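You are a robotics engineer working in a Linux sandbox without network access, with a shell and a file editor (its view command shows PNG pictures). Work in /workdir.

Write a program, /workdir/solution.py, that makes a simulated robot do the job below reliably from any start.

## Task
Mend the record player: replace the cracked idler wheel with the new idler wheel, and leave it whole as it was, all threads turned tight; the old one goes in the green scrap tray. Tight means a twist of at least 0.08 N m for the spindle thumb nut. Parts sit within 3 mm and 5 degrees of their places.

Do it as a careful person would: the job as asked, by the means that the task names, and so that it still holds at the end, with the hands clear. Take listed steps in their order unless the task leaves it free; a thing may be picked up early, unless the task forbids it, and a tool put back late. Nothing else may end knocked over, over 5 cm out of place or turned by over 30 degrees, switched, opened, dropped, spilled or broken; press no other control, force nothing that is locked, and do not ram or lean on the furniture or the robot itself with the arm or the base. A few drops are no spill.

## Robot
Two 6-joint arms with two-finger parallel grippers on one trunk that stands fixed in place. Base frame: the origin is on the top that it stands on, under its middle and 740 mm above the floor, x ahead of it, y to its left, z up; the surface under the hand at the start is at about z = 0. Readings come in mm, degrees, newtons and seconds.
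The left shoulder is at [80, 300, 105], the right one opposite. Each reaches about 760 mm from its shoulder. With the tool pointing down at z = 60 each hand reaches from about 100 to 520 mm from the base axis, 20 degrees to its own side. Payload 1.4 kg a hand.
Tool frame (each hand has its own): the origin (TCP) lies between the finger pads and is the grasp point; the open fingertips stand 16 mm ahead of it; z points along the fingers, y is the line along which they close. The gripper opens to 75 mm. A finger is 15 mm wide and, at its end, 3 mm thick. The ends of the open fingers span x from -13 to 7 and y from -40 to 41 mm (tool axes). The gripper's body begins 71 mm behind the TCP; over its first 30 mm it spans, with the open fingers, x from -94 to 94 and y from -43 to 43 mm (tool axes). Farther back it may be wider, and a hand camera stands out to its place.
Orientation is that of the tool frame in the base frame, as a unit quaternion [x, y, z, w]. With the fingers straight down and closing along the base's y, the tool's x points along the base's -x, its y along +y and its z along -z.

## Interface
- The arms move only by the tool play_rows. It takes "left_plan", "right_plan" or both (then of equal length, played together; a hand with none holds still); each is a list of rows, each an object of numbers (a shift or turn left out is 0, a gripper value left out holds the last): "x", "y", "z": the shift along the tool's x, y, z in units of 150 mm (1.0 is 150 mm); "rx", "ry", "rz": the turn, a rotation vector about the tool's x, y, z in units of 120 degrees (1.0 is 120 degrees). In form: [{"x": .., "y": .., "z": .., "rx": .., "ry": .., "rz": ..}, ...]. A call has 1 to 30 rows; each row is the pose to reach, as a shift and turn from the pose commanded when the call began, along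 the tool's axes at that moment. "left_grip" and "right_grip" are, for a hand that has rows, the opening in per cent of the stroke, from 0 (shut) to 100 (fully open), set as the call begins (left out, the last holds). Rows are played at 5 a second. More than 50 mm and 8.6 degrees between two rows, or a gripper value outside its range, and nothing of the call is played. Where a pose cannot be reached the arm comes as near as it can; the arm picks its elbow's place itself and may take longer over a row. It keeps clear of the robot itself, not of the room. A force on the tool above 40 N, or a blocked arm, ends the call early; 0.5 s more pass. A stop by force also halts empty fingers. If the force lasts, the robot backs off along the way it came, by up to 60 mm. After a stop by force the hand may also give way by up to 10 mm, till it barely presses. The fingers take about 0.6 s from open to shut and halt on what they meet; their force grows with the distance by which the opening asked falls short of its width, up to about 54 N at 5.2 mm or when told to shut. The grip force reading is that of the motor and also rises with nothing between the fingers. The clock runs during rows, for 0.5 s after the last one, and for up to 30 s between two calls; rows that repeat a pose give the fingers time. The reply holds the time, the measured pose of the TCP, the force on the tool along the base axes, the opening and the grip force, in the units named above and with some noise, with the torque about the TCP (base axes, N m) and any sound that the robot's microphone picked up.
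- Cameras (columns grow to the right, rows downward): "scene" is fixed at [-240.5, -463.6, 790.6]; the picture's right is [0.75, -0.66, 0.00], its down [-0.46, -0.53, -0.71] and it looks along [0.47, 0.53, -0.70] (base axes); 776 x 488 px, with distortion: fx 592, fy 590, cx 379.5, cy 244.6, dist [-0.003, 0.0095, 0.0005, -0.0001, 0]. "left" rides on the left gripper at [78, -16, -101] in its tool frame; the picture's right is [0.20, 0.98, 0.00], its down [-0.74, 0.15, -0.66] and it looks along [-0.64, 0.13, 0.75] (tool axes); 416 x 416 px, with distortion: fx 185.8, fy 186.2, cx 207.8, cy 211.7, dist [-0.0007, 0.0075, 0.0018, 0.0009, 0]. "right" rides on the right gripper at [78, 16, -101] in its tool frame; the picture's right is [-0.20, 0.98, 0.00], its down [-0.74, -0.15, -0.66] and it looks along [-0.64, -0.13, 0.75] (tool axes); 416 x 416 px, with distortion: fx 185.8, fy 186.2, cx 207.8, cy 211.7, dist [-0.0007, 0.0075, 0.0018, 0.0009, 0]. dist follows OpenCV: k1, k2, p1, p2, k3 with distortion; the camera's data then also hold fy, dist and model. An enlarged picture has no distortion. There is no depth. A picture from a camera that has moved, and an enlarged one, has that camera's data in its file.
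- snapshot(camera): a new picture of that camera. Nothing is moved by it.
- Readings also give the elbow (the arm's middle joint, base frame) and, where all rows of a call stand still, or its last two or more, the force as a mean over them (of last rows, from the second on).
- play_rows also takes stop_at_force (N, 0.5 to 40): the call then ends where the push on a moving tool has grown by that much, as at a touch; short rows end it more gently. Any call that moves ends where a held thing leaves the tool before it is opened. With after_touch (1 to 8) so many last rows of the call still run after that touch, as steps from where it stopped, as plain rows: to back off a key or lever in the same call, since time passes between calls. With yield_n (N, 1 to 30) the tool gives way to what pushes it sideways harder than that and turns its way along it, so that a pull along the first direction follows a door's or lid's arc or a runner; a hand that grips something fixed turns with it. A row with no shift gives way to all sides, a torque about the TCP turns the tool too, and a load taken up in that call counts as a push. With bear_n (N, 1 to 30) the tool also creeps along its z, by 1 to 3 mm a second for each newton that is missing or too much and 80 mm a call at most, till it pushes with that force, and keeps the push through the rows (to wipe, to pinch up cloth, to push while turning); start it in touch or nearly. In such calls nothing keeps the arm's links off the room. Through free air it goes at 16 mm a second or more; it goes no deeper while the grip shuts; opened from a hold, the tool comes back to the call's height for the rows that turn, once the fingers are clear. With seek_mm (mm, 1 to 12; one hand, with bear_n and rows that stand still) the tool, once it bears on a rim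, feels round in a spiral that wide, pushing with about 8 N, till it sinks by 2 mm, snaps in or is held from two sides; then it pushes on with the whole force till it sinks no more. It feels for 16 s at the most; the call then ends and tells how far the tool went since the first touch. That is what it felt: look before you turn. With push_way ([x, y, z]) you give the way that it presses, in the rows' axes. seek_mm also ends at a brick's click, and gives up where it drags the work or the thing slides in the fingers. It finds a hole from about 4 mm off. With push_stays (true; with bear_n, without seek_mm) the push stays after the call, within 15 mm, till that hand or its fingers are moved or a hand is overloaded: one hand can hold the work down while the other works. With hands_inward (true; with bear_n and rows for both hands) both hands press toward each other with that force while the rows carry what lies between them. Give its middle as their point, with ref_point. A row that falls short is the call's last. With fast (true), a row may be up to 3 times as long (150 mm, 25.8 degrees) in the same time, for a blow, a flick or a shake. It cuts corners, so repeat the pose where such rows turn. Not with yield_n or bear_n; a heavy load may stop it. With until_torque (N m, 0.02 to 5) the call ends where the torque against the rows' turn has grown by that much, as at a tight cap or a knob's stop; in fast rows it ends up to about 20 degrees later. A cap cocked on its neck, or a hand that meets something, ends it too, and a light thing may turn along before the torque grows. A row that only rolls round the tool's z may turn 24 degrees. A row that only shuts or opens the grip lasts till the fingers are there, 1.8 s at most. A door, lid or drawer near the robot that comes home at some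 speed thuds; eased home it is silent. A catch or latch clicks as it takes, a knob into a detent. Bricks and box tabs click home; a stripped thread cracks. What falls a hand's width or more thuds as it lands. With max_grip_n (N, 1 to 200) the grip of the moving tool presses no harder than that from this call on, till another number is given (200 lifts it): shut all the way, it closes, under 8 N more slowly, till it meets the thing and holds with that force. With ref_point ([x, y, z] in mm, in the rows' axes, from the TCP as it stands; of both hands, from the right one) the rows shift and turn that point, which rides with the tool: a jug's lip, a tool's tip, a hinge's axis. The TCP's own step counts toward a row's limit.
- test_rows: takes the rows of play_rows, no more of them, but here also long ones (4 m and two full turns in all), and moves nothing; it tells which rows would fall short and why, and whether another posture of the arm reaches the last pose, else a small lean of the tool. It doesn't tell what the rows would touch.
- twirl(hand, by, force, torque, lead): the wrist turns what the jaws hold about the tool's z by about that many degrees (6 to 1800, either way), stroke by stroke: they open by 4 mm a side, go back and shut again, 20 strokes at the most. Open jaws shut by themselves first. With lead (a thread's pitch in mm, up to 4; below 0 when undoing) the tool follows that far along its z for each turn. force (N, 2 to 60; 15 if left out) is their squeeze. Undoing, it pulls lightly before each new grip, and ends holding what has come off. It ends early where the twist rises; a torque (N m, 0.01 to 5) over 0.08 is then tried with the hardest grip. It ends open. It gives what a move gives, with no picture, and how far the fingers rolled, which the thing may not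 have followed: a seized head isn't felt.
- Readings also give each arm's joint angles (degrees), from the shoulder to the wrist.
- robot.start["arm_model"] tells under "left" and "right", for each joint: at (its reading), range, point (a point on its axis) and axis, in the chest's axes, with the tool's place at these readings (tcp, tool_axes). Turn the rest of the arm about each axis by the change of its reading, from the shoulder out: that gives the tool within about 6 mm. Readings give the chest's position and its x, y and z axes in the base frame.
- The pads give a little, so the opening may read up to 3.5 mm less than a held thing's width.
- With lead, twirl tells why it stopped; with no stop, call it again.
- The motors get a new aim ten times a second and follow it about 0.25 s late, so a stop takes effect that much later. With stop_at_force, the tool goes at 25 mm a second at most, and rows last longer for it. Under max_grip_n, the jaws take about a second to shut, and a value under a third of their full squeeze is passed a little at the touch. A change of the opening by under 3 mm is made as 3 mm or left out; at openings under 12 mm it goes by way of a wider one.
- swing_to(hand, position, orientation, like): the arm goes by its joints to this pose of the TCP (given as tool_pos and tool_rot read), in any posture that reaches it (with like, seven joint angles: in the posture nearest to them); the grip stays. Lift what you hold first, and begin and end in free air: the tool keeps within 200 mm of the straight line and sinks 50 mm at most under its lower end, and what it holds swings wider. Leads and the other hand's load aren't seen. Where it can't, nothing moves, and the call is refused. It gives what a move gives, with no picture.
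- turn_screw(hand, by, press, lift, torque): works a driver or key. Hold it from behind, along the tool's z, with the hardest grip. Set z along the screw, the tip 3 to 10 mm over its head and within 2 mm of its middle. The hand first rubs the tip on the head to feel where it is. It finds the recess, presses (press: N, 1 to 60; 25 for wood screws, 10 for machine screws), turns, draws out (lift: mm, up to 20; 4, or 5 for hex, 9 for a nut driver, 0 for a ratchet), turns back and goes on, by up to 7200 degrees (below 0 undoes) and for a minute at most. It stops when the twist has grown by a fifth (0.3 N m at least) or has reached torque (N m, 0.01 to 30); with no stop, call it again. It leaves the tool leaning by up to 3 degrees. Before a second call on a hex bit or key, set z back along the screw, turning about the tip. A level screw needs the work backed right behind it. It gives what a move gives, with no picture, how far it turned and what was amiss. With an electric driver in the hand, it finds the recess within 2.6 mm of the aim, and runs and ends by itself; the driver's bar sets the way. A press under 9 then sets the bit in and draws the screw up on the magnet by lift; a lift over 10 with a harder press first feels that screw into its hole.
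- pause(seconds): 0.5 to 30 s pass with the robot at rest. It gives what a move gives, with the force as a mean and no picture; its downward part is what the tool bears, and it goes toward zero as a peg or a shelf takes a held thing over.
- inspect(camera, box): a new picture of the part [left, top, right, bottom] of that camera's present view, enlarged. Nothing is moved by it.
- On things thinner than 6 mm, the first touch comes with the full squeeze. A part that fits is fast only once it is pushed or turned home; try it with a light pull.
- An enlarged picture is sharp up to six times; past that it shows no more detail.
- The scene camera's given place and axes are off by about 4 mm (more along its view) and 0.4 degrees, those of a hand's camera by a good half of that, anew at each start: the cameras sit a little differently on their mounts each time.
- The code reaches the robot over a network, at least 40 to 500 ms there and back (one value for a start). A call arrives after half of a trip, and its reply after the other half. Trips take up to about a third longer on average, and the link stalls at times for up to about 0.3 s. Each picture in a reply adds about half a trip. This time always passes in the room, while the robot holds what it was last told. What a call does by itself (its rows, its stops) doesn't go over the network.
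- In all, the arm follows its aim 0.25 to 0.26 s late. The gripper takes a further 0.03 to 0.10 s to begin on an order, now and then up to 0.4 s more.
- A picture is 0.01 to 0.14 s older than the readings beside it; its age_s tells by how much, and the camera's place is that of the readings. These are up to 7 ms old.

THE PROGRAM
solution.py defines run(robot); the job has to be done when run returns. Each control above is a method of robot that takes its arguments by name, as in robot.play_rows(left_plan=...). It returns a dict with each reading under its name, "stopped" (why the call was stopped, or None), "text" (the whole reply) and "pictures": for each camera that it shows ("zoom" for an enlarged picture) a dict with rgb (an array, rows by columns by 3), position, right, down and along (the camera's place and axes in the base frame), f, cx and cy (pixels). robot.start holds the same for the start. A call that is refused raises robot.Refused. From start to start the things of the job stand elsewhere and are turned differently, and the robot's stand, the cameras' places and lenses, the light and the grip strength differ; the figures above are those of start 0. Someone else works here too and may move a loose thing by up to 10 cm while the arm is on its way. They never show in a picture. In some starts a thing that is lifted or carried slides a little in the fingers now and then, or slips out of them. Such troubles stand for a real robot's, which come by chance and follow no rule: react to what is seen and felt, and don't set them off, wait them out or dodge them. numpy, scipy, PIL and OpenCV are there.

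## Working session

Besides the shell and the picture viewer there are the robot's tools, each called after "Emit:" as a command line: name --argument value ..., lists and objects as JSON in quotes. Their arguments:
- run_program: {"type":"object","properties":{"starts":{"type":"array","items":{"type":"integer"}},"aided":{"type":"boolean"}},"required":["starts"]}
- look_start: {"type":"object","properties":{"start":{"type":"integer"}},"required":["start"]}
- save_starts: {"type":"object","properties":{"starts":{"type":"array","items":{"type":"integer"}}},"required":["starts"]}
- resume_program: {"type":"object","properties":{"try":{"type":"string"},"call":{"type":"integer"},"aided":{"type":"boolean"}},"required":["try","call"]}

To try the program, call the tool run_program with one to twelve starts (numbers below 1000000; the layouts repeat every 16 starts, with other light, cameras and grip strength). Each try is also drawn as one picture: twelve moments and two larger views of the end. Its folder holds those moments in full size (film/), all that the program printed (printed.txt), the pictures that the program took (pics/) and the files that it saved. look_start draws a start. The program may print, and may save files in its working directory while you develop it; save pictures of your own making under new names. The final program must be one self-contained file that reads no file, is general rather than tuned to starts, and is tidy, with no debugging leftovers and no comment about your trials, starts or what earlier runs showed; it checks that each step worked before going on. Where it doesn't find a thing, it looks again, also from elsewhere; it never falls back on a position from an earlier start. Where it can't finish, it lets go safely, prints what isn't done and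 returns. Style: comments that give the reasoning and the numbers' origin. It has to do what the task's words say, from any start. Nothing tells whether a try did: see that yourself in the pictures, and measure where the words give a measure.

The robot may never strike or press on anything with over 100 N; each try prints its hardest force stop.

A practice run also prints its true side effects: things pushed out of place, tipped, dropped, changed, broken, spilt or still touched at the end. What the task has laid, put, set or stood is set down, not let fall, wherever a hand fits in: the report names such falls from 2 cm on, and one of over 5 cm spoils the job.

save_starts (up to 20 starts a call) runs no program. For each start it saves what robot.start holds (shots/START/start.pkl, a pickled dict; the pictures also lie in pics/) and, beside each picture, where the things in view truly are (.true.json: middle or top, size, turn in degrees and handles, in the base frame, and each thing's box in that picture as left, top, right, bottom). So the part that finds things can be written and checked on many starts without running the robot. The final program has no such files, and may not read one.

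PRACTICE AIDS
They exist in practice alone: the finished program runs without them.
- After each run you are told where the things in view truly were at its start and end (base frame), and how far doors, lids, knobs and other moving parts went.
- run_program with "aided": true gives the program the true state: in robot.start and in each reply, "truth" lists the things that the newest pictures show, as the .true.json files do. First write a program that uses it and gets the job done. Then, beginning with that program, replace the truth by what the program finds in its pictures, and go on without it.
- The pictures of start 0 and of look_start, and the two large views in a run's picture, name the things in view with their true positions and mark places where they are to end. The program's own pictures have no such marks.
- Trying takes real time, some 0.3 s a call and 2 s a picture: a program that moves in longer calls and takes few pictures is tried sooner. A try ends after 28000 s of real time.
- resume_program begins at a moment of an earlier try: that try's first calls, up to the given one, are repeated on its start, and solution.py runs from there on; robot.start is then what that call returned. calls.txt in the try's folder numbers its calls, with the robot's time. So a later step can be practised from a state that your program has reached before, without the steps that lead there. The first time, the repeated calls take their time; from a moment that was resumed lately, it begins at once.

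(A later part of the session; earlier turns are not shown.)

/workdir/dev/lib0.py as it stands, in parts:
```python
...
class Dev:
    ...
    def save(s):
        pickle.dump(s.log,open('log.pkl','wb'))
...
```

Emit:
run_program --starts '[0]' --aided true

```text
start 0: the program ran to its end; ended at 57 s after 59 calls; force stops 0; side effects: none; picture: runs/003_start0/film.png
truly, at the start (base frame, mm): portable record player middle [259.0, 67.0, 56.0], turned -96.0 degrees; new idler wheel middle [135.0, -215.0, 5.0], turned -92.0 degrees; turntable platter middle [266.0, 98.0, 82.0], turned -96.0 degrees; spindle thumb nut middle [266.0, 98.0, 108.0], turned -96.0 degrees; scrap top [263.0, -175.0, 4.0], turned -90.0 degrees; tent card middle [428.0, -400.0, 25.0], turned -90.0 degrees; green scrap tray middle [263.0, -175.0, 11.0], turned -90.0 degrees; finished oil lamp middle [448.0, -520.0, 111.0], turned -120.0 degrees; shade ring middle [208.0, -390.0, 5.0], turned -70.0 degrees; leaflet middle [521.0, 51.0, 133.0], turned -92.0 degrees
truly, at the end (base frame, mm): portable record player middle [259.0, 67.0, 56.0], turned -96.0 degrees; new idler wheel middle [135.0, -215.0, 5.0], turned -92.0 degrees; turntable platter middle [266.0, 98.0, 82.0], turned -96.0 degrees; spindle thumb nut middle [266.0, 98.0, 108.0], turned -96.0 degrees; scrap top [263.0, -175.0, 4.0], turned -90.0 degrees; tent card middle [428.0, -400.0, 25.0], turned -90.0 degrees; green scrap tray middle [263.0, -175.0, 11.0], turned -90.0 degrees; finished oil lamp middle [448.0, -520.0, 111.0], turned -120.0 degrees; shade ring middle [208.0, -390.0, 5.0], turned -70.0 degrees; leaflet middle [521.0, 51.0, 133.0], turned -92.0 degrees
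13.9, 0.0, 86.5, 80.9, 90.1, 0.2] None
[ 0. -1.  0.] t 45.6 [265.4 101.4 136.9] z [ -0.85   0.96 -57.29] yaw -43.8 F [-0.9, 0.3, -0.3] T [0.0, -0.01, -0.04] w 75.0 0.1 q [44.0, 13.9, 0.0, 86.5, 80.9, 90.1, 0.2] None
[ 0. -1.  0.] t 46.5 [265.1 101.2 136.9] z [ -0.85   0.96 -57.29] yaw -43.8 F [-0.6, 0.6, -1.4] T [0.02, -0.01, 0.02] w 75.0 0.0 q [44.1, 13.9, 0.0, 86.5, 80.9, 90.1, 0.2] None
[0. 0. 1.] t 47.4 [265.2 100.9 137.3] z [ -0.85   0.96 -57.29] yaw -43.9 F [-0.8, 2.8, -3.0] T [-0.02, -0.01, -0.02] w 75.0 0.1 q [44.1, 13.9, 0.0, 86.4, 81.0, 90.1, 0.3] None
[0. 0. 1.] t 48.3 [265.5 101.1 137.4] z [ -0.74   0.92 -57.29] yaw -43.8 F [-0.6, 0.8, -1.7] T [-0.03, -0.01, 0.0] w 75.0 0.0 q [44.0, 13.9, 0.0, 86.4, 81.0, 90.1, 0.2] None
[0. 0. 1.] t 49.2 [266.8 100.3 138.8] z [ -0.57   0.72 -57.29] yaw -43.8 F [-1.8, 1.8, -2.3] T [-0.01, -0.04, -0.01] w 75.0 0.1 q [44.0, 13.9, 0.0, 85.9, 81.0, 90.1, 0.2] None
[0. 0. 1.] t 50.1 [266.8  99.3 139.9] z [ -0.4    0.53 -57.3 ] yaw -43.8 F [-1.3, 1.7, -2.1] T [-0.06, -0.04, -0.03] w 75.0 0.0 q [44.1, 13.9, 0.0, 85.6, 81.1, 90.1, 0.2] None
[0. 0. 1.] t 51.0 [267.2  99.1 141.7] z [ -0.3    0.49 -57.3 ] yaw -43.9 F [-2.4, 1.8, -2.3] T [-0.01, -0.03, 0.02] w 75.0 0.1 q [44.1, 13.9, 0.0, 85.2, 81.4, 90.0, 0.2] None
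[0. 0. 1.] t 51.9 [266.7  99.4 141.9] z [ -0.4    0.53 -57.3 ] yaw -43.9 F [-2.0, 2.4, -2.5] T [-0.03, -0.02, -0.02] w 75.0 0.1 q [44.1, 13.9, 0.0, 85.2, 81.6, 90.0, 0.2] None
[ 0.  0. -1.] t 52.8 [267.1  99.  142.4] z [ -0.3    0.49 -57.3 ] yaw -43.9 F [-0.8, 2.1, -0.9] T [-0.01, -0.03, 0.01] w 75.0 0.0 q [44.1, 13.9, 0.0, 85.0, 81.6, 90.0, 0.3] None
[ 0.  0. -1.] t 53.7 [267.2  98.9 142.4] z [ -0.3    0.49 -57.3 ] yaw -43.9 F [-0.2, 1.0, 0.4] T [-0.01, -0.01, 0.0] w 75.0 0.0 q [44.1, 13.9, 0.0, 85.0, 81.6, 90.0, 0.3] None
[ 0.  0. -1.] t 54.6 [267.2  99.  142.5] z [ -0.3    0.49 -57.3 ] yaw -43.9 F [1.0, 0.7, -0.3] T [0.06, 0.01, 0.01] w 75.0 0.2 q [44.1, 13.9, 0.0, 85.0, 81.6, 90.0, 0.3] None
[ 0.  0. -1.] t 55.5 [267.5  99.2 142.4] z [ -0.3    0.49 -57.3 ] yaw -43.8 F [-0.1, -0.8, 0.4] T [0.02, 0.05, 0.02] w 75.0 0.1 q [44.1, 13.9, 0.0, 85.0, 81.5, 90.0, 0.3] None
[ 0.  0. -1.] t 56.4 [267.7  99.2 142.3] z [ -0.3    0.49 -57.3 ] yaw -43.8 F [1.4, -0.2, 1.6] T [0.06, 0.04, 0.04] w 75.0 0.1 q [44.0, 13.9, 0.0, 85.1, 81.5, 90.1, 0.2] None
[ 0.  0. -1.] t 57.3 [267.4  99.  142.3] z [ -0.34   0.38 -57.3 ] yaw -43.9 F [0.6, 0.2, 1.2] T [0.01, 0.05, 0.02] w 75.0 0.1 q [44.1, 13.9, 0.0, 85.1, 81.5, 90.0, 0.3] None
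```

```bash
cd /workdir; d=$(ls -d runs/* | tail -1); ls $d $d/pics; cat $d/printed.txt
```

```text
runs/003_start0:
calls.txt
film
film.png
log.pkl
pics
printed.txt
solution.py

runs/003_start0/pics:
000_left.json
000_left.png
000_right.json
000_right.png
000_scene.json
000_scene.png
005_left.json
005_left.png
010_left.json
010_left.png
015_left.json
015_left.png
020_left.json
020_left.png
025_left.json
025_left.png
026_zoom.json
026_zoom.png
027_scene.json
027_scene.png
time_s: 1.3
left_tool_pos: [378.6, 294.7, 152.8]
left_tool_rot: [-0.002, 1.0, -0.006, -0.01]
left_wrist_force: [-0.6, 0.0, -1.1]
left_wrist_torque: [-0.03, -0.07, 0.0]
left_gripper_width: 75.0
left_grip_force: 0.0
left_joint angles: [0.5, 22.0, 0.0, 72.2, 87.0, 89.3, 0.7]
left_elbow: [179.1, 299.0, 350.0]
left hand out of reach, approached as far as the arm can: row 3 (row 3: joint 4 at its end (1 is at the shoulder); short by 7.0 mm and 0.0 degrees)
right_tool_pos: [398.5, -295.3, 121.3]
right_tool_rot: [0.004, 1.0, 0.005, -0.011]
right_wrist_force: [-0.1, 0.7, 0.3]
right_wrist_torque: [-0.01, 0.0, -0.02]
right_gripper_width: 75.0
right_grip_force: 0.0
right_joint angles: [0.4, 26.0, 0.0, 73.6, 81.6, 89.4, 0.9]
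right_elbow: [196.0, -299.0, 342.1]
left joints allow a turn about the tool's z of: [120.0, -120.0]
chest position: [-0.0, -0.1, 104.9]
chest axes: [[1.0, 0.0, 0.0], [0.0, 1.0, 0.0], [0.0, 0.0, 1.0]] [] ['stopped', 'text', 'time_s', 'left_tool_pos', 'left_tool_rot', 'left_wrist_force', 'left_wrist_torque', 'left_gripper_width', 'left_grip_force', 'left_joint angles', 'left_elbow', 'left hand out of reach, approached as far as the arm can', 'right_tool_pos', 'right_tool_rot', 'right_wrist_force', 'right_wrist_torque', 'right_gripper_width', 'right_grip_force', 'right_joint angles', 'right_elbow', "left joints allow a turn about the tool's z of", 'chest position', 'chest axes', 'truth', 'pictures']
go [266.  98. 220.] t 2.4 [363.7 263.8 165.6] z [  0.3   -0.82 -57.29] yaw -5.8 F [4.7, -0.7, 2.2] T [-0.01, -0.03, 0.06] w 75.0 0.1 q [6.3, 17.9, 0.0, 74.5, 87.2, 89.2, 0.5] None
go [266.  98. 220.] t 3.5 [348.2 242.8 170. ] z [  0.38  -0.84 -57.29] yaw -10.9 F [4.5, -1.4, 2.4] T [0.02, -0.03, 0.06] w 75.0 0.0 q [10.8, 15.0, 0.0, 77.2, 87.2, 89.2, -0.1] None
go [266.  98. 220.] t 4.4 [343.7 232.4 171.9] z [  0.69  -1.   -57.29] yaw -13.2 F [4.6, -0.4, 1.4] T [-0.05, -0.04, 0.06] w 75.0 0.0 q [13.0, 14.3, 0.0, 77.6, 87.2, 89.2, -0.3] None
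go [266.  98. 170.] t 6.8 [255.2 102.1 171.4] z [ -0.24  -0.27 -57.3 ] yaw -45.9 F [-2.8, 3.0, -2.8] T [-0.02, -0.02, -0.06] w 75.0 0.0 q [45.2, 11.8, 0.0, 80.9, 87.2, 89.6, -0.7] None
go [266.  98. 170.] t 7.7 [264.3  97.4 169.6] z [  0.15   0.06 -57.3 ] yaw -45.5 F [-3.8, 2.4, -3.4] T [0.04, 0.06, -0.02] w 75.0 0.1 q [44.9, 14.0, 0.0, 78.6, 87.3, 90.1, -0.6] None
go [266.  98. 170.] t 8.6 [266.4  97.6 170.4] z [  0.32  -0.13 -57.3 ] yaw -45.2 F [-2.9, 3.3, -2.3] T [-0.07, -0.02, -0.01] w 75.0 0.0 q [44.6, 14.1, 0.0, 78.2, 87.3, 90.1, -0.6] None
go [266.  98. 170.] t 11.2 [271.3  93.1 165.9] z [ -0.57   0.69 -57.29] yaw -0.9 F [3.6, -3.2, 2.9] T [-0.01, -0.03, -0.02] w 75.0 0.0 q [39.2, 14.2, 0.0, 79.3, 87.4, 90.2, 38.2] None
go [266.  98. 170.] t 12.1 [265.9  98.7 171.7] z [ -0.     0.11 -57.3 ] yaw 1.0 F [2.2, -2.5, 2.4] T [-0.04, -0.03, -0.05] w 75.0 0.1 q [38.8, 11.6, 0.0, 81.1, 87.4, 90.1, 39.8] None
go [266.  98. 170.] t 13.1 [264.8  99.3 170.7] z [ -0.23   0.34 -57.3 ] yaw 1.1 F [2.5, -2.9, 2.2] T [0.0, 0.05, -0.04] w 75.0 0.1 q [38.8, 11.6, 0.0, 81.4, 87.3, 90.1, 39.9] None
go [266.  98. 170.] t 17.3 [266.8 100.5 170.5] z [ -0.17   0.32 -57.3 ] yaw -88.4 F [3.6, -3.1, 3.0] T [0.05, 0.03, 0.03] w 75.0 0.1 q [49.5, 11.8, 0.0, 81.2, 87.3, 90.0, -38.9] None
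go [266.  98. 170.] t 18.2 [266.1  98.6 169.6] z [ -0.08   0.08 -57.3 ] yaw -91.0 F [3.4, -2.9, 2.5] T [0.07, 0.05, 0.02] w 75.0 0.1 q [50.1, 11.5, 0.0, 81.8, 86.8, 90.0, -40.9] None
go [266.  98. 170.] t 19.2 [266.4  98.3 169.6] z [  0.    0.  -57.3] yaw -91.1 F [2.2, -2.3, 1.3] T [0.09, 0.04, 0.0] w 75.0 0.1 q [50.1, 11.5, 0.0, 81.8, 86.7, 90.0, -41.0] None
go [266.  98. 145.] t 21.9 [263.3  97.6 154.2] z [  1.24  -1.16 -57.27] yaw -46.8 F [0.3, -1.1, 2.4] T [0.05, 0.04, -0.02] w 75.0 0.0 q [45.1, 11.7, 0.0, 84.7, 81.9, 90.0, -1.6] None
go [266.  98. 145.] t 22.8 [266.1  97.3 144.9] z [  0.    0.  -57.3] yaw -44.0 F [-0.2, -0.4, 1.4] T [0.07, 0.04, -0.01] w 75.0 0.1 q [44.5, 13.6, 0.0, 84.8, 81.6, 90.0, 0.4] None
go [266.  98. 145.] t 23.7 [266.   97.3 143.9] z [  0.04   0.11 -57.3 ] yaw -43.9 F [0.0, -0.3, 2.3] T [0.04, 0.02, 0.0] w 75.0 0.0 q [44.5, 13.6, 0.0, 85.1, 81.4, 90.1, 0.6] None
taken ['stopped', 'text', 'taken', 'truth', 'pictures']
4.16 times; it has an f, cx and cy of its own ['stopped', 'text', '4.16 times; it has an f, cx and cy of its own', 'truth', 'pictures']
[1. 0. 0.] t 25.5 [266.3  97.4 143.7] z [  0.04   0.11 -57.3 ] yaw -43.9 F [0.0, -0.8, 1.5] T [0.07, 0.04, 0.0] w 75.0 0.0 q [44.4, 13.6, 0.0, 85.1, 81.3, 90.1, 0.6] None
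[1. 0. 0.] t 26.4 [266.5  97.6 143.6] z [  0.04   0.11 -57.3 ] yaw -43.8 F [-1.0, -0.2, 1.7] T [0.03, 0.02, 0.01] w 75.0 0.0 q [44.4, 13.6, 0.0, 85.1, 81.3, 90.1, 0.6] None
[1. 0. 0.] t 27.4 [266.6  97.8 142.9] z [ -0.02   0.26 -57.3 ] yaw -43.8 F [-0.9, 1.2, 0.6] T [0.04, 0.01, 0.03] w 75.0 0.0 q [44.3, 13.7, 0.0, 85.1, 81.4, 90.1, 0.6] None
[1. 0. 0.] t 28.3 [267.5  98.7 142.9] z [ -0.06   0.15 -57.3 ] yaw -43.5 F [-2.3, 1.3, -0.3] T [0.04, 0.04, 0.03] w 75.0 0.0 q [44.1, 13.7, 0.0, 85.1, 81.4, 90.1, 0.5] None
[1. 0. 0.] t 29.2 [267.6  98.5 141.5] z [ -0.23   0.34 -57.3 ] yaw -43.6 F [-2.4, 1.6, -1.5] T [0.08, 0.01, 0.04] w 75.0 0.0 q [44.1, 14.0, 0.0, 85.1, 81.4, 90.1, 0.4] None
[1. 0. 0.] t 30.1 [268.7  99.5 141.8] z [ -0.23   0.34 -57.3 ] yaw -43.6 F [-2.0, 1.9, -1.1] T [0.03, 0.01, 0.05] w 75.0 0.0 q [43.9, 14.0, 0.0, 85.1, 81.4, 90.1, 0.2] None
[-1.  0.  0.] t 31.0 [268.8  99.5 141.8] z [ -0.23   0.34 -57.3 ] yaw -43.6 F [-1.7, 1.9, -0.5] T [0.04, 0.0, 0.01] w 75.0 0.0 q [43.9, 14.0, 0.0, 85.1, 81.4, 90.1, 0.2] None
[-1.  0.  0.] t 31.9 [268.7  99.5 141.8] z [ -0.23   0.34 -57.3 ] yaw -43.6 F [-1.6, 1.1, -0.3] T [0.05, 0.02, -0.01] w 75.0 0.0 q [43.9, 14.0, 0.0, 85.1, 81.4, 90.1, 0.2] None
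[-1.  0.  0.] t 32.8 [268.5  99.3 141.9] z [ -0.23   0.34 -57.3 ] yaw -43.7 F [-1.1, -0.3, 1.1] T [0.01, 0.05, 0.0] w 75.0 0.1 q [43.9, 14.0, 0.0, 85.1, 81.4, 90.1, 0.2] None
[-1.  0.  0.] t 33.7 [268.   98.6 142. ] z [ -0.23   0.34 -57.3 ] yaw -43.8 F [0.4, -0.1, 1.3] T [0.1, 0.03, 0.02] w 75.0 0.0 q [44.1, 14.0, 0.0, 85.1, 81.3, 90.1, 0.3] None
[-1.  0.  0.] t 34.6 [267.8  98.4 142. ] z [ -0.23   0.34 -57.3 ] yaw -43.9 F [0.6, -0.8, 0.7] T [0.04, 0.03, -0.01] w 75.0 0.1 q [44.1, 14.0, 0.0, 85.1, 81.3, 90.1, 0.3] None
[-1.  0.  0.] t 35.5 [267.5  98.2 141.9] z [ -0.23   0.34 -57.3 ] yaw -43.9 F [1.3, -1.3, 1.7] T [0.03, -0.01, -0.01] w 75.0 0.0 q [44.2, 14.0, 0.0, 85.1, 81.3, 90.0, 0.3] None
[0. 1. 0.] t 36.4 [267.1  99.3 140.9] z [ -0.3    0.49 -57.3 ] yaw -43.8 F [1.7, -1.1, 1.0] T [0.0, 0.04, -0.01] w 75.0 0.0 q [44.1, 13.9, 0.0, 85.4, 81.3, 90.1, 0.3] None
[0. 1. 0.] t 37.3 [266.5 100.1 139. ] z [ -0.57   0.72 -57.29] yaw -43.8 F [2.1, -2.4, 1.5] T [0.01, 0.01, -0.01] w 75.0 0.0 q [44.1, 13.9, 0.0, 85.9, 81.1, 90.1, 0.3] None
[0. 1. 0.] t 38.3 [267.  100.4 138.8] z [ -0.57   0.72 -57.29] yaw -43.7 F [1.9, -3.1, 1.3] T [0.05, 0.05, 0.0] w 75.0 0.0 q [43.9, 13.9, 0.0, 85.9, 81.0, 90.1, 0.2] None
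[0. 1. 0.] t 39.2 [267.1 100.7 138.9] z [ -0.57   0.72 -57.29] yaw -43.7 F [2.3, -2.5, 0.4] T [0.06, 0.06, 0.04] w 75.0 0.0 q [43.9, 13.9, 0.0, 85.9, 81.0, 90.1, 0.2] None
[0. 1. 0.] t 40.1 [266.2 101.8 137.2] z [ -0.85   0.96 -57.29] yaw -43.7 F [2.4, -2.2, 1.6] T [0.07, 0.02, 0.06] w 75.0 0.1 q [43.9, 13.9, 0.0, 86.4, 80.9, 90.1, 0.2] None
[0. 1. 0.] t 41.0 [266.2 102.  136.9] z [ -0.85   0.96 -57.29] yaw -43.6 F [2.2, -3.7, 1.3] T [0.02, 0.05, 0.02] w 75.0 0.1 q [43.8, 13.9, 0.0, 86.5, 80.9, 90.1, 0.2] None
[ 0. -1.  0.] t 41.9 [266.1 102.1 136.9] z [ -0.85   0.96 -57.29] yaw -43.6 F [1.5, -1.9, 0.6] T [0.03, 0.03, 0.04] w 75.0 0.1 q [43.8, 13.9, 0.0, 86.5, 80.9, 90.1, 0.2] None
[ 0. -1.  0.] t 42.8 [265.8 101.8 136.8] z [ -0.85   0.96 -57.29] yaw -43.7 F [3.3, -2.5, -0.2] T [0.03, 0.05, 0.05] w 75.0 0.0 q [43.9, 13.9, 0.0, 86.5, 80.9, 90.1, 0.2] None
[ 0. -1.  0.] t 43.7 [266.  101.9 136.8] z [ -0.85   0.96 -57.29] yaw -43.7 F [1.4, -2.2, 0.7] T [0.0, 0.05, -0.01] w 75.0 0.1 q [43.9, 13.9, 0.0, 86.5, 80.9, 90.1, 0.2] None
[ 0. -1.  0.] t 44.7 [266.  101.9 136.8] z [ -0.85   0.96 -57.29] yaw -43.7 F [-0.3, -1.0, 0.3] T [0.03, 0.02, 0.04] w 75.0 0.1 q [43.9, 13.9, 0.0, 86.5, 80.9, 90.1, 0.2] None
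[ 0. -1.  0.] t 45.6 [265.4 101.4 136.9] z [ -0.85   0.96 -57.29] yaw -43.8 F [-0.9, 0.3, -0.3] T [0.0, -0.01, -0.04] w 75.0 0.1 q [44.0, 13.9, 0.0, 86.5, 80.9, 90.1, 0.2] None
[ 0. -1.  0.] t 46.5 [265.1 101.2 136.9] z [ -0.85   0.96 -57.29] yaw -43.8 F [-0.6, 0.6, -1.4] T [0.02, -0.01, 0.02] w 75.0 0.0 q [44.1, 13.9, 0.0, 86.5, 80.9, 90.1, 0.2] None
[0. 0. 1.] t 47.4 [265.2 100.9 137.3] z [ -0.85   0.96 -57.29] yaw -43.9 F [-0.8, 2.8, -3.0] T [-0.02, -0.01, -0.02] w 75.0 0.1 q [44.1, 13.9, 0.0, 86.4, 81.0, 90.1, 0.3] None
[0. 0. 1.] t 48.3 [265.5 101.1 137.4] z [ -0.74   0.92 -57.29] yaw -43.8 F [-0.6, 0.8, -1.7] T [-0.03, -0.01, 0.0] w 75.0 0.0 q [44.0, 13.9, 0.0, 86.4, 81.0, 90.1, 0.2] None
[0. 0. 1.] t 49.2 [266.8 100.3 138.8] z [ -0.57   0.72 -57.29] yaw -43.8 F [-1.8, 1.8, -2.3] T [-0.01, -0.04, -0.01] w 75.0 0.1 q [44.0, 13.9, 0.0, 85.9, 81.0, 90.1, 0.2] None
[0. 0. 1.] t 50.1 [266.8  99.3 139.9] z [ -0.4    0.53 -57.3 ] yaw -43.8 F [-1.3, 1.7, -2.1] T [-0.06, -0.04, -0.03] w 75.0 0.0 q [44.1, 13.9, 0.0, 85.6, 81.1, 90.1, 0.2] None
[0. 0. 1.] t 51.0 [267.2  99.1 141.7] z [ -0.3    0.49 -57.3 ] yaw -43.9 F [-2.4, 1.8, -2.3] T [-0.01, -0.03, 0.02] w 75.0 0.1 q [44.1, 13.9, 0.0, 85.2, 81.4, 90.0, 0.2] None
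[0. 0. 1.] t 51.9 [266.7  99.4 141.9] z [ -0.4    0.53 -57.3 ] yaw -43.9 F [-2.0, 2.4, -2.5] T [-0.03, -0.02, -0.02] w 75.0 0.1 q [44.1, 13.9, 0.0, 85.2, 81.6, 90.0, 0.2] None
[ 0.  0. -1.] t 52.8 [267.1  99.  142.4] z [ -0.3    0.49 -57.3 ] yaw -43.9 F [-0.8, 2.1, -0.9] T [-0.01, -0.03, 0.01] w 75.0 0.0 q [44.1, 13.9, 0.0, 85.0, 81.6, 90.0, 0.3] None
[ 0.  0. -1.] t 53.7 [267.2  98.9 142.4] z [ -0.3    0.49 -57.3 ] yaw -43.9 F [-0.2, 1.0, 0.4] T [-0.01, -0.01, 0.0] w 75.0 0.0 q [44.1, 13.9, 0.0, 85.0, 81.6, 90.0, 0.3] None
[ 0.  0. -1.] t 54.6 [267.2  99.  142.5] z [ -0.3    0.49 -57.3 ] yaw -43.9 F [1.0, 0.7, -0.3] T [0.06, 0.01, 0.01] w 75.0 0.2 q [44.1, 13.9, 0.0, 85.0, 81.6, 90.0, 0.3] None
[ 0.  0. -1.] t 55.5 [267.5  99.2 142.4] z [ -0.3    0.49 -57.3 ] yaw -43.8 F [-0.1, -0.8, 0.4] T [0.02, 0.05, 0.02] w 75.0 0.1 q [44.1, 13.9, 0.0, 85.0, 81.5, 90.0, 0.3] None
[ 0.  0. -1.] t 56.4 [267.7  99.2 142.3] z [ -0.3    0.49 -57.3 ] yaw -43.8 F [1.4, -0.2, 1.6] T [0.06, 0.04, 0.04] w 75.0 0.1 q [44.0, 13.9, 0.0, 85.1, 81.5, 90.1, 0.2] None
[ 0.  0. -1.] t 57.3 [267.4  99.  142.3] z [ -0.34   0.38 -57.3 ] yaw -43.9 F [0.6, 0.2, 1.2] T [0.01, 0.05, 0.02] w 75.0 0.1 q [44.1, 13.9, 0.0, 85.1, 81.5, 90.0, 0.3] None
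```

```bash
cd /workdir; cat > dev/mont.py <<'E'
import sys
from PIL import Image, ImageDraw
out=sys.argv[1]; cols=int(sys.argv[2]); fs=sys.argv[3:]
ims=[Image.open(f).convert('RGB') for f in fs]
w=max(i.width for i in ims); h=max(i.height for i in ims)
M=Image.new('RGB',(w*cols,h*((len(ims)+cols-1)//cols)))
for k,(i,f) in enumerate(zip(ims,fs)):
    ImageDraw.Draw(i).text((3,3),f.split('/')[-1],fill=(255,255,0))
    M.paste(i,((k%cols)*w,(k//cols)*h))
if M.width>1700: M=M.resize((1700,M.height*1700//M.width),Image.LANCZOS)
M.save(out)
E
cd runs/003_start0/pics; python3 /workdir/dev/mont.py /tmp/a.png 3 005_left.png 010_left.png 015_left.png 020_left.png 025_left.png 026_zoom.png
```

```text
(no output)
```

View /tmp/a.png

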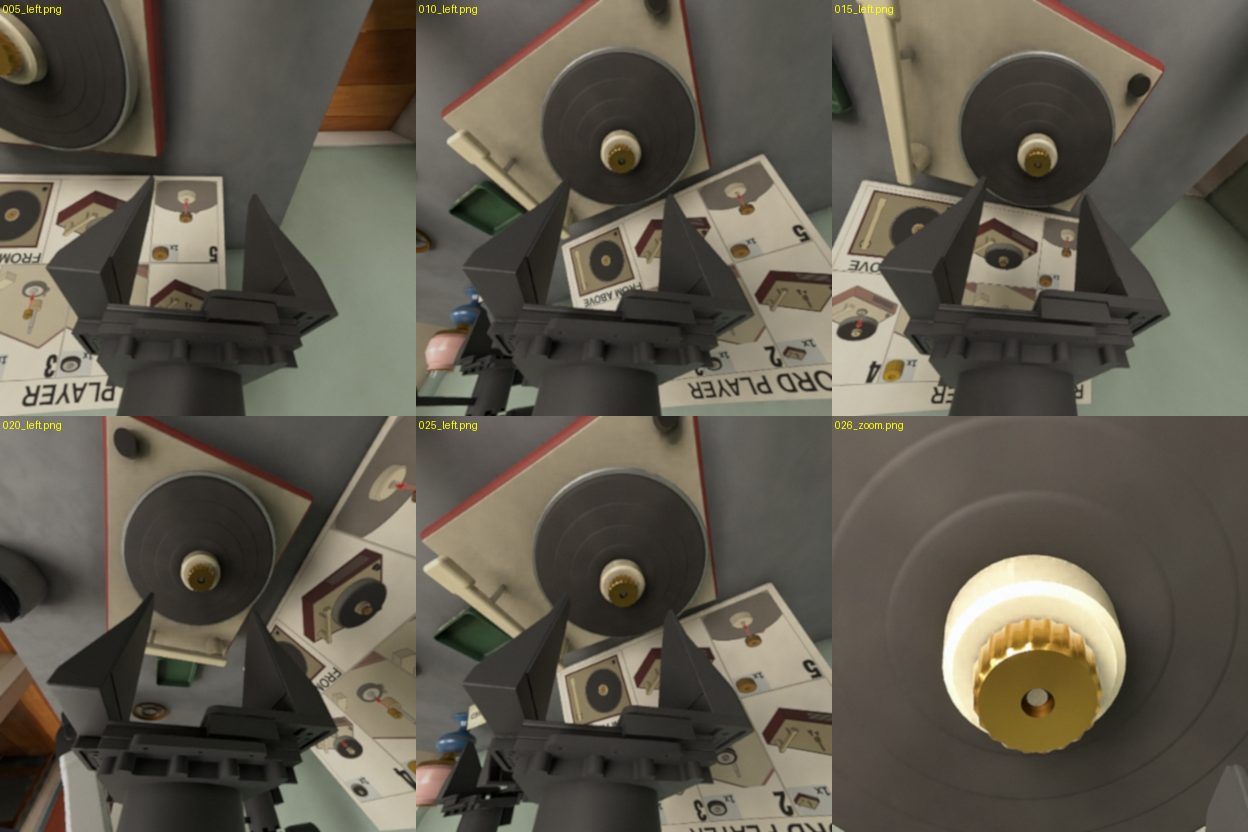

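```bash
cd /workdir; cat > dev/fk_test.py <<'E'
import pickle,numpy as np
from scipy.spatial.transform import Rotation as Rot
np.set_printoptions(precision=2,suppress=True,linewidth=200)
log=pickle.load(open('runs/003_start0/log.pkl','rb'))
m=log[0][2]['arm_model']['left']
def fk(q,m):
    R=np.eye(3);t=np.zeros(3)
    for a,p,d in zip(m['axis'],m['point'],np.array(q)-m['at']):
        a=np.array(a);p=np.array(p)
        if not a.any(): continue
        r=Rot.from_rotvec(a/np.linalg.norm(a)*np.radians(d)).as_matrix()
        t=t+R@(p-r@p);R=R@r
    return R@m['tcp']+t+[0,0,105],R@np.array(m['tool_axes']).T
for n,k,o in log[:26]:
    if 'left_tool_pos' in o:
        p,R=fk(o['left_joint angles'],m)
        print(p-o['left_tool_pos'],np.degrees((Rot.from_matrix(R)*Rot.from_quat(o['left_tool_rot']).inv()).as_rotvec()),o['chest position'])
    elif o.get('pictures'):
        print({k:v for k,v in list(o['pictures'].values())[0].items() if k!='rgb'})
import glob
for s in range(16):
  try: st=pickle.load(open(f'shots/{s}/start.pkl','rb'))
  except: continue
  for h in ('left','right'):
    m=st['arm_model'][h]
    q=np.array([0,0,0,90,90,90,0.])
    p,R=fk(q,m)
    c=st['pictures'][h]
    Rt=Rot.from_quat(st[h+'_tool_rot']).as_matrix()
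    print(s,h,p,R[:,2],st[h+'_tool_pos'],Rt.T@(c['position']-np.array(st[h+'_tool_pos'])),Rt.T@c['along'],c['f'],c['cx'],c['cy'],c['rgb'].shape,st[h+'_gripper_width'])
E
python3 dev/fk_test.py
```

```text
[-0.57  0.03 -0.25] [-0.01  0.13 -0.03] [-0.0, -0.1, 104.9]
[-0.02 -0.01 -0.39] [-0.    0.06 -0.02] [-0.0, -0.1, 104.9]
[ 0.28 -0.04 -0.23] [-0.02 -0.01  0.04] [-0.0, -0.1, 104.9]
[ 0.15 -0.05 -0.13] [-0.06 -0.06  0.  ] [-0.0, -0.1, 104.9]
[ 0.2  -0.05 -0.14] [ 0.02 -0.01 -0.09] [-0.0, -0.1, 104.9]
{'position': array([263.3, 236.1, 272.1]), 'right': array([ 0.03,  1.  , -0.02]), 'down': array([ 0.75, -0.01,  0.66]), 'along': array([ 0.66, -0.03, -0.75]), 'f': 185.8, 'cx': 207.8, 'cy': 211.7, 'fy': 186.2, 'dist': array([-0.  ,  0.01,  0.  ,  0.  ,  0.  ]), 'model': 'radial', 'age_s': 0.039}
[0.25 0.26 0.08] [-0.08 -0.03  0.  ] [-0.0, -0.1, 104.9]
[0.09 0.04 0.05] [-0.06  0.01  0.04] [-0.0, -0.1, 104.9]
[ 0.08 -0.1   0.21] [-0.08 -0.04 -0.02] [-0.0, -0.1, 104.9]
{'position': array([200.8, 141.6, 270.9]), 'right': array([0.55, 0.84, 0.  ]), 'down': array([ 0.63, -0.41,  0.66]), 'along': array([ 0.55, -0.36, -0.75]), 'f': 185.8, 'cx': 207.8, 'cy': 211.7, 'fy': 186.2, 'dist': array([-0.  ,  0.01,  0.  ,  0.  ,  0.  ]), 'model': 'radial', 'age_s': 0.04}
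[0.19 0.09 0.19] [ 0.03  0.   -0.09] [-0.0, -0.1, 104.9]
[-0.14  0.15  0.06] [ 0.02  0.01 -0.03] [-0.0, -0.1, 104.9]
[ 0.5  -0.16 -0.12] [-0.08 -0.06 -0.05] [-0.0, -0.1, 104.9]
{'position': array([188.3,  80.8, 272.1]), 'right': array([-0.22,  0.98,  0.  ]), 'down': array([0.74, 0.16, 0.65]), 'along': array([ 0.64,  0.15, -0.76]), 'f': 185.8, 'cx': 207.8, 'cy': 211.7, 'fy': 186.2, 'dist': array([-0.  ,  0.01,  0.  ,  0.  ,  0.  ]), 'model': 'radial', 'age_s': 0.049}
[ 0.18 -0.24 -0.06] [-0.1   0.03 -0.02] [-0.0, -0.1, 104.9]
[ 0.13 -0.29 -0.3 ] [-0.01 -0.02 -0.03] [-0.0, -0.1, 104.9]
[ 0.18 -0.31 -0.36] [-0.   -0.    0.03] [-0.0, -0.1, 104.9]
{'position': array([252.2, 176.6, 270.5]), 'right': array([ 0.98,  0.18, -0.  ]), 'down': array([ 0.14, -0.74,  0.66]), 'along': array([ 0.12, -0.65, -0.75]), 'f': 185.8, 'cx': 207.8, 'cy': 211.7, 'fy': 186.2, 'dist': array([-0.  ,  0.01,  0.  ,  0.  ,  0.  ]), 'model': 'radial', 'age_s': 0.028}
[0.09 0.1  0.17] [-0.04  0.04  0.07] [-0.0, -0.1, 104.9]
[-0.01 -0.2   0.01] [-0.   -0.   -0.05] [-0.0, -0.1, 104.9]
[-0.02  0.1  -0.23] [0.03 0.04 0.04] [-0.0, -0.1, 104.9]
{'position': array([198.9, 139.3, 244.8]), 'right': array([0.53, 0.85, 0.  ]), 'down': array([ 0.64, -0.4 ,  0.66]), 'along': array([ 0.56, -0.35, -0.76]), 'f': 185.8, 'cx': 207.8, 'cy': 211.7, 'fy': 186.2, 'dist': array([-0.  ,  0.01,  0.  ,  0.  ,  0.  ]), 'model': 'radial', 'age_s': 0.04}
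{'position': array([198.9, 139.3, 244.8]), 'right': array([0.53, 0.85, 0.  ]), 'down': array([ 0.64, -0.4 ,  0.66]), 'along': array([ 0.56, -0.35, -0.76]), 'f': 772.1, 'cx': 207.4, 'cy': 422.9, 'age_s': 0.02}
{'position': array([-240.5, -463.6,  790.6]), 'right': array([ 0.75, -0.66,  0.  ]), 'down': array([-0.46, -0.53, -0.71]), 'along': array([ 0.47,  0.53, -0.7 ]), 'f': 592.0, 'cx': 379.5, 'cy': 244.6, 'fy': 590.0, 'dist': array([-0.  ,  0.01,  0.  , -0.  ,  0.  ]), 'model': 'radial', 'age_s': 0.031}
[ 0.33  0.07 -0.11] [-0.04 -0.03  0.14] [-0.0, -0.1, 104.9]
[ 0.13 -0.13 -0.01] [-0.04 -0.03 -0.01] [-0.0, -0.1, 104.9]
0 left [280.99 300.04 188.74] [ 0. -0. -1.] [397.8, 294.5, 109.3] [  77.58  -16.51 -101.24] [-0.64  0.13  0.76] 185.8 207.8 211.7 (416, 416, 3) 75.0
0 right [ 281.05 -299.96  188.79] [ 0.  0. -1.] [398.5, -295.5, 121.4] [  78.69   16.64 -100.33] [-0.64 -0.13  0.75] 185.8 207.8 211.7 (416, 416, 3) 75.0
1 left [280.96 300.03 188.74] [ 0. -0. -1.] [398.5, 295.3, 110.3] [  78.07  -15.71 -101.58] [-0.64  0.13  0.76] 185.8 207.8 211.7 (416, 416, 3) 75.1
1 right [ 281.03 -300.04  188.76] [-0.  0. -1.] [397.4, -294.7, 122.0] [  78.29   15.41 -100.55] [-0.64 -0.13  0.76] 185.8 207.8 211.7 (416, 416, 3) 75.1
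2 left [280.96 300.05 188.73] [ 0.  0. -1.] [306.4, 294.9, 119.9] [  78.08  -16.01 -101.29] [-0.64  0.13  0.75] 185.8 207.8 211.7 (416, 416, 3) 74.9
2 right [ 280.94 -299.98  188.74] [ 0. -0. -1.] [397.8, -294.6, 122.6] [  78.62   15.95 -100.42] [-0.64 -0.13  0.75] 185.8 207.8 211.7 (416, 416, 3) 74.9
3 left [281.04 299.95 188.73] [ 0.  0. -1.] [397.5, 294.0, 117.9] [  77.98  -16.81 -101.2 ] [-0.64  0.13  0.75] 185.8 207.8 211.7 (416, 416, 3) 75.0
3 right [ 280.94 -299.96  188.72] [ 0.  0. -1.] [306.4, -294.9, 125.0] [  77.98   16.7  -100.52] [-0.64 -0.13  0.75] 185.8 207.8 211.7 (416, 416, 3) 75.0
4 left [280.99 299.99 188.71] [-0. -0. -1.] [398.4, 293.8, 115.4] [  77.75  -16.5  -101.13] [-0.64  0.13  0.76] 185.8 207.8 211.7 (416, 416, 3) 74.9
4 right [ 281.02 -300.03  188.77] [ 0. -0. -1.] [398.1, -294.6, 122.2] [  78.02   16.45 -100.4 ] [-0.64 -0.13  0.75] 185.8 207.8 211.7 (416, 416, 3) 74.9
5 left [281.07 300.01 188.74] [ 0. -0. -1.] [398.1, 294.3, 114.5] [  77.94  -15.6  -101.24] [-0.64  0.13  0.75] 185.8 207.8 211.7 (416, 416, 3) 74.9
5 right [ 280.93 -300.03  188.71] [-0.  0. -1.] [398.2, -295.2, 122.1] [  78.92   15.64 -100.47] [-0.64 -0.13  0.75] 185.8 207.8 211.7 (416, 416, 3) 74.9
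6 left [281.03 300.03 188.73] [ 0. -0. -1.] [397.4, 294.8, 115.3] [  77.78  -16.   -100.8 ] [-0.64  0.13  0.75] 185.8 207.8 211.7 (416, 416, 3) 74.9
6 right [ 280.99 -300.06  188.76] [-0. -0. -1.] [398.1, -295.1, 121.5] [  78.69   16.5  -100.36] [-0.64 -0.13  0.75] 185.8 207.8 211.7 (416, 416, 3) 74.9
7 left [281.02 299.96 188.72] [ 0.  0. -1.] [397.8, 294.8, 117.6] [  77.91  -16.55 -101.26] [-0.64  0.13  0.76] 185.8 207.8 211.7 (416, 416, 3) 75.1
7 right [ 280.95 -300.02  188.77] [-0. -0. -1.] [397.0, -294.8, 125.2] [  77.84   16.49 -100.26] [-0.64 -0.13  0.75] 185.8 207.8 211.7 (416, 416, 3) 75.1
8 left [280.99 299.97 188.73] [ 0.  0. -1.] [306.0, 294.5, 122.2] [  78.17  -16.71 -101.21] [-0.64  0.13  0.75] 185.8 207.8 211.7 (416, 416, 3) 74.9
8 right [ 281.   -300.    188.71] [-0.  0. -1.] [398.7, -295.0, 122.0] [  77.62   16.45 -100.46] [-0.64 -0.13  0.75] 185.8 207.8 211.7 (416, 416, 3) 74.9
9 left [281.01 299.98 188.7 ] [-0.  0. -1.] [397.2, 294.1, 114.6] [  77.85  -16.46 -101.21] [-0.64  0.13  0.75] 185.8 207.8 211.7 (416, 416, 3) 74.9
9 right [ 280.98 -299.95  188.71] [-0. -0. -1.] [398.6, -294.9, 122.1] [  78.45   16.59 -100.19] [-0.64 -0.13  0.75] 185.8 207.8 211.7 (416, 416, 3) 74.9
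11 left [281.01 299.99 188.81] [ 0.  0. -1.] [398.3, 294.3, 119.4] [  78.23  -15.9  -101.03] [-0.64  0.13  0.75] 185.8 207.8 211.7 (416, 416, 3) 75.0
11 right [ 281.   -299.99  188.81] [ 0. -0. -1.] [398.0, -295.1, 125.6] [  78.46   15.79 -100.27] [-0.64 -0.13  0.75] 185.8 207.8 211.7 (416, 416, 3) 75.0
12 left [281.01 300.06 188.78] [ 0.  0. -1.] [397.5, 293.7, 108.7] [  78.47  -16.01 -101.27] [-0.64  0.13  0.75] 185.8 207.8 211.7 (416, 416, 3) 75.0
12 right [ 280.98 -299.97  188.69] [-0.  0. -1.] [398.0, -294.4, 125.6] [  78.01   15.45 -100.41] [-0.64 -0.13  0.75] 185.8 207.8 211.7 (416, 416, 3) 75.0
13 left [280.96 299.99 188.8 ] [ 0. -0. -1.] [397.5, 294.9, 114.2] [  77.79  -16.31 -101.09] [-0.64  0.13  0.75] 185.8 207.8 211.7 (416, 416, 3) 75.0
13 right [ 281.02 -299.99  188.75] [ 0. -0. -1.] [398.6, -295.0, 121.9] [  78.62   16.65 -100.54] [-0.64 -0.13  0.75] 185.8 207.8 211.7 (416, 416, 3) 75.0
14 left [280.97 300.01 188.76] [-0. -0. -1.] [397.6, 294.5, 121.7] [  78.34  -15.7  -101.14] [-0.64  0.13  0.75] 185.8 207.8 211.7 (416, 416, 3) 75.0
14 right [ 281.03 -300.    188.72] [-0.  0. -1.] [398.9, -294.6, 126.6] [  77.75   15.8  -100.28] [-0.64 -0.13  0.75] 185.8 207.8 211.7 (416, 416, 3) 75.0
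15 left [281.   300.01 188.72] [ 0. -0. -1.] [398.2, 293.8, 110.9] [  78.27  -16.91 -101.2 ] [-0.64  0.13  0.75] 185.8 207.8 211.7 (416, 416, 3) 74.9
15 right [ 281.05 -299.97  188.79] [ 0.  0. -1.] [397.9, -294.3, 121.9] [  77.52   16.35 -100.41] [-0.64 -0.13  0.75] 185.8 207.8 211.7 (416, 416, 3) 74.9
```

```bash
cd /workdir; cat > dev/vis0.py <<'E'
import numpy as np, cv2
from scipy.spatial.transform import Rotation as Rot
from scipy import ndimage
def T_(R=None,p=(0,0,0)):
    T=np.eye(4); T[:3,3]=p
    if R is not None: T[:3,:3]=R
    return T
def Rz(a): return Rot.from_euler('z',a,degrees=True).as_matrix()
def ap(T,P): return np.asarray(P,float)@T[:3,:3].T+T[:3,3]
def inv(T): return np.linalg.inv(T)
def twist(v): return T_(Rot.from_rotvec(np.radians(v[3:6])).as_matrix(),v[:3])
def untwist(T): return np.r_[T[:3,3],np.degrees(Rot.from_matrix(T[:3,:3]).as_rotvec())]
HALF=0.5
class Pic:
    def __init__(s,d):
        s.d=d; s.rgb=d['rgb']
        s.T=T_(Rot.from_matrix(np.column_stack([d['right'],d['down'],d['along']])).as_matrix(),d['position'])
        s.f=np.array([d['f'],d.get('fy',d['f'])]); s.c=np.array([d['cx'],d['cy']])-HALF
        s.k=np.array(d.get('dist',np.zeros(5)),float)
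        s.img=cv2.GaussianBlur(np.sqrt(s.rgb.astype(np.float32)*255),(0,0),0.8)
    def pix(s,P):
        z=np.maximum(P[...,2],1e-3); x=P[...,0]/z; y=P[...,1]/z; r=x*x+y*y
        k1,k2,p1,p2,k3=s.k; g=1+r*(k1+r*(k2+r*k3))
        return np.stack([x*g+2*p1*x*y+p2*(r+2*x*x),y*g+p1*(r+2*y*y)+2*p2*x*y],-1)*s.f+s.c
    def ray(s,uv):
        n=cv2.undistortPoints(((np.array(uv,float).reshape(-1,1,2)-s.c)/s.f),np.eye(3),s.k).reshape(-1,2)
        return np.c_[n,np.ones(len(n))]
    def onplane(s,uv,z,Tco):
        Toc=inv(Tco); d=s.ray(uv)@Toc[:3,:3].T; o=Toc[:3,3]
        return o+d*((z-o[2])/d[:,2])[:,None]
def circ(c,r,z,n=72):
    a=np.arange(n+1)*2*np.pi/n
    return np.c_[c[0]+r*np.cos(a),c[1]+r*np.sin(a),np.full(n+1,z)]
def rect(c,a,b,z,n=20):
    C=np.array([[-a,-b],[a,-b],[a,b],[-a,b],[-a,-b]])+np.array(c)
    P=np.concatenate([np.linspace(C[i],C[i+1],n) for i in range(4)])
    return np.c_[P,np.full(len(P),z)]
def draw(pic,Tco,curves,k=2,crop=None):
    im=cv2.resize(pic.rgb,None,fx=k,fy=k,interpolation=cv2.INTER_CUBIC)
    for c in curves:
        uv=(pic.pix(ap(Tco,c))+.5)*k-.5
        for u in uv:
            if np.abs(u).max()<5000: cv2.circle(im,tuple(np.round(u*16).astype(int)),12,(0,255,255),-1,cv2.LINE_AA,4)
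    return im
def save(im,f): cv2.imwrite(f,im[...,::-1])
E
cat > dev/g1.py <<'E'
import sys; sys.path.insert(0,'dev')
from vis0 import *
import json
from PIL import Image
def load(f):
    d=json.load(open(f+'.json')); d['rgb']=np.array(Image.open(f+'.png').convert('RGB')); return Pic(d)
np.set_printoptions(precision=1,suppress=True)
Tp=T_(Rz(-96),(266,98,0))
p=load('runs/002_start0/pics/005_zoom')
Tco=inv(p.T)@Tp
print(p.onplane([[391,146]],114,Tco))
Tp=Tp@T_(p=p.onplane([[391,146]],114,Tco)[0]*[1,1,0]); Tco=inv(p.T)@Tp
a=draw(p,Tco,[circ((0,0),12,114),circ((0,0),12.5,103),circ((0,0),3,114,20),circ((0,0),16.5,102),circ((0,0),18.5,100),circ((0,0),18.5,88),circ((0,0),74,88,200),circ((0,0),76,86,200)])
save(a,'/tmp/a.png')
p=load('runs/002_start0/pics/004_zoom');Tco=inv(p.T)@Tp
for z in (50,54,56,58,60): print(z,p.onplane([[129,146],[374,415],[660,256],[395,24]],z,Tco).tolist())
a=draw(p,Tco,[circ((0,0),12,114),circ((0,0),74,88,200),circ((0,0),78.5,62,200),rect((32,-4),121,96,56),rect((32,-4),125,100,0)])
save(a,'/tmp/b.png')
E
python3 dev/g1.py
```

```text
[[ -2.9   3.2 114. ]]
50 [[-93.37825216925864, -95.48266326275467, 50.0], [148.18787181622457, -95.83174656065307, 50.0], [149.86815709556402, 96.44267518443911, 50.0], [-92.74392455651628, 96.13964474319295, 50.0]]
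54 [[-89.5556367710268, -97.38771857638852, 54.0], [150.70578225099172, -97.73491646625075, 54.0], [152.37699226552246, 93.50102609037214, 54.0], [-88.92473517833707, 93.19963232447714, 54.0]]
56 [[-87.64432907191087, -98.34024623320545, 56.0], [151.96473746837535, -98.68650141904959, 56.0], [153.6314098505016, 92.0302015433387, 56.0], [-87.01514048924753, 91.72962611511917, 55.999999999999886]]
58 [[-85.73302137279495, -99.29277389002232, 58.0], [153.22369268575892, -99.63808637184843, 58.0], [154.88582743548085, 90.55937699630528, 58.0], [-85.10554580015776, 90.2596199057611, 58.000000000000114]]
60 [[-83.82171367367903, -100.24530154683924, 60.0], [154.4826479031425, -100.58967132464721, 60.0], [156.14024502046004, 89.08855244927173, 60.0], [-83.19595111106821, 88.78961369640314, 60.0]]
```

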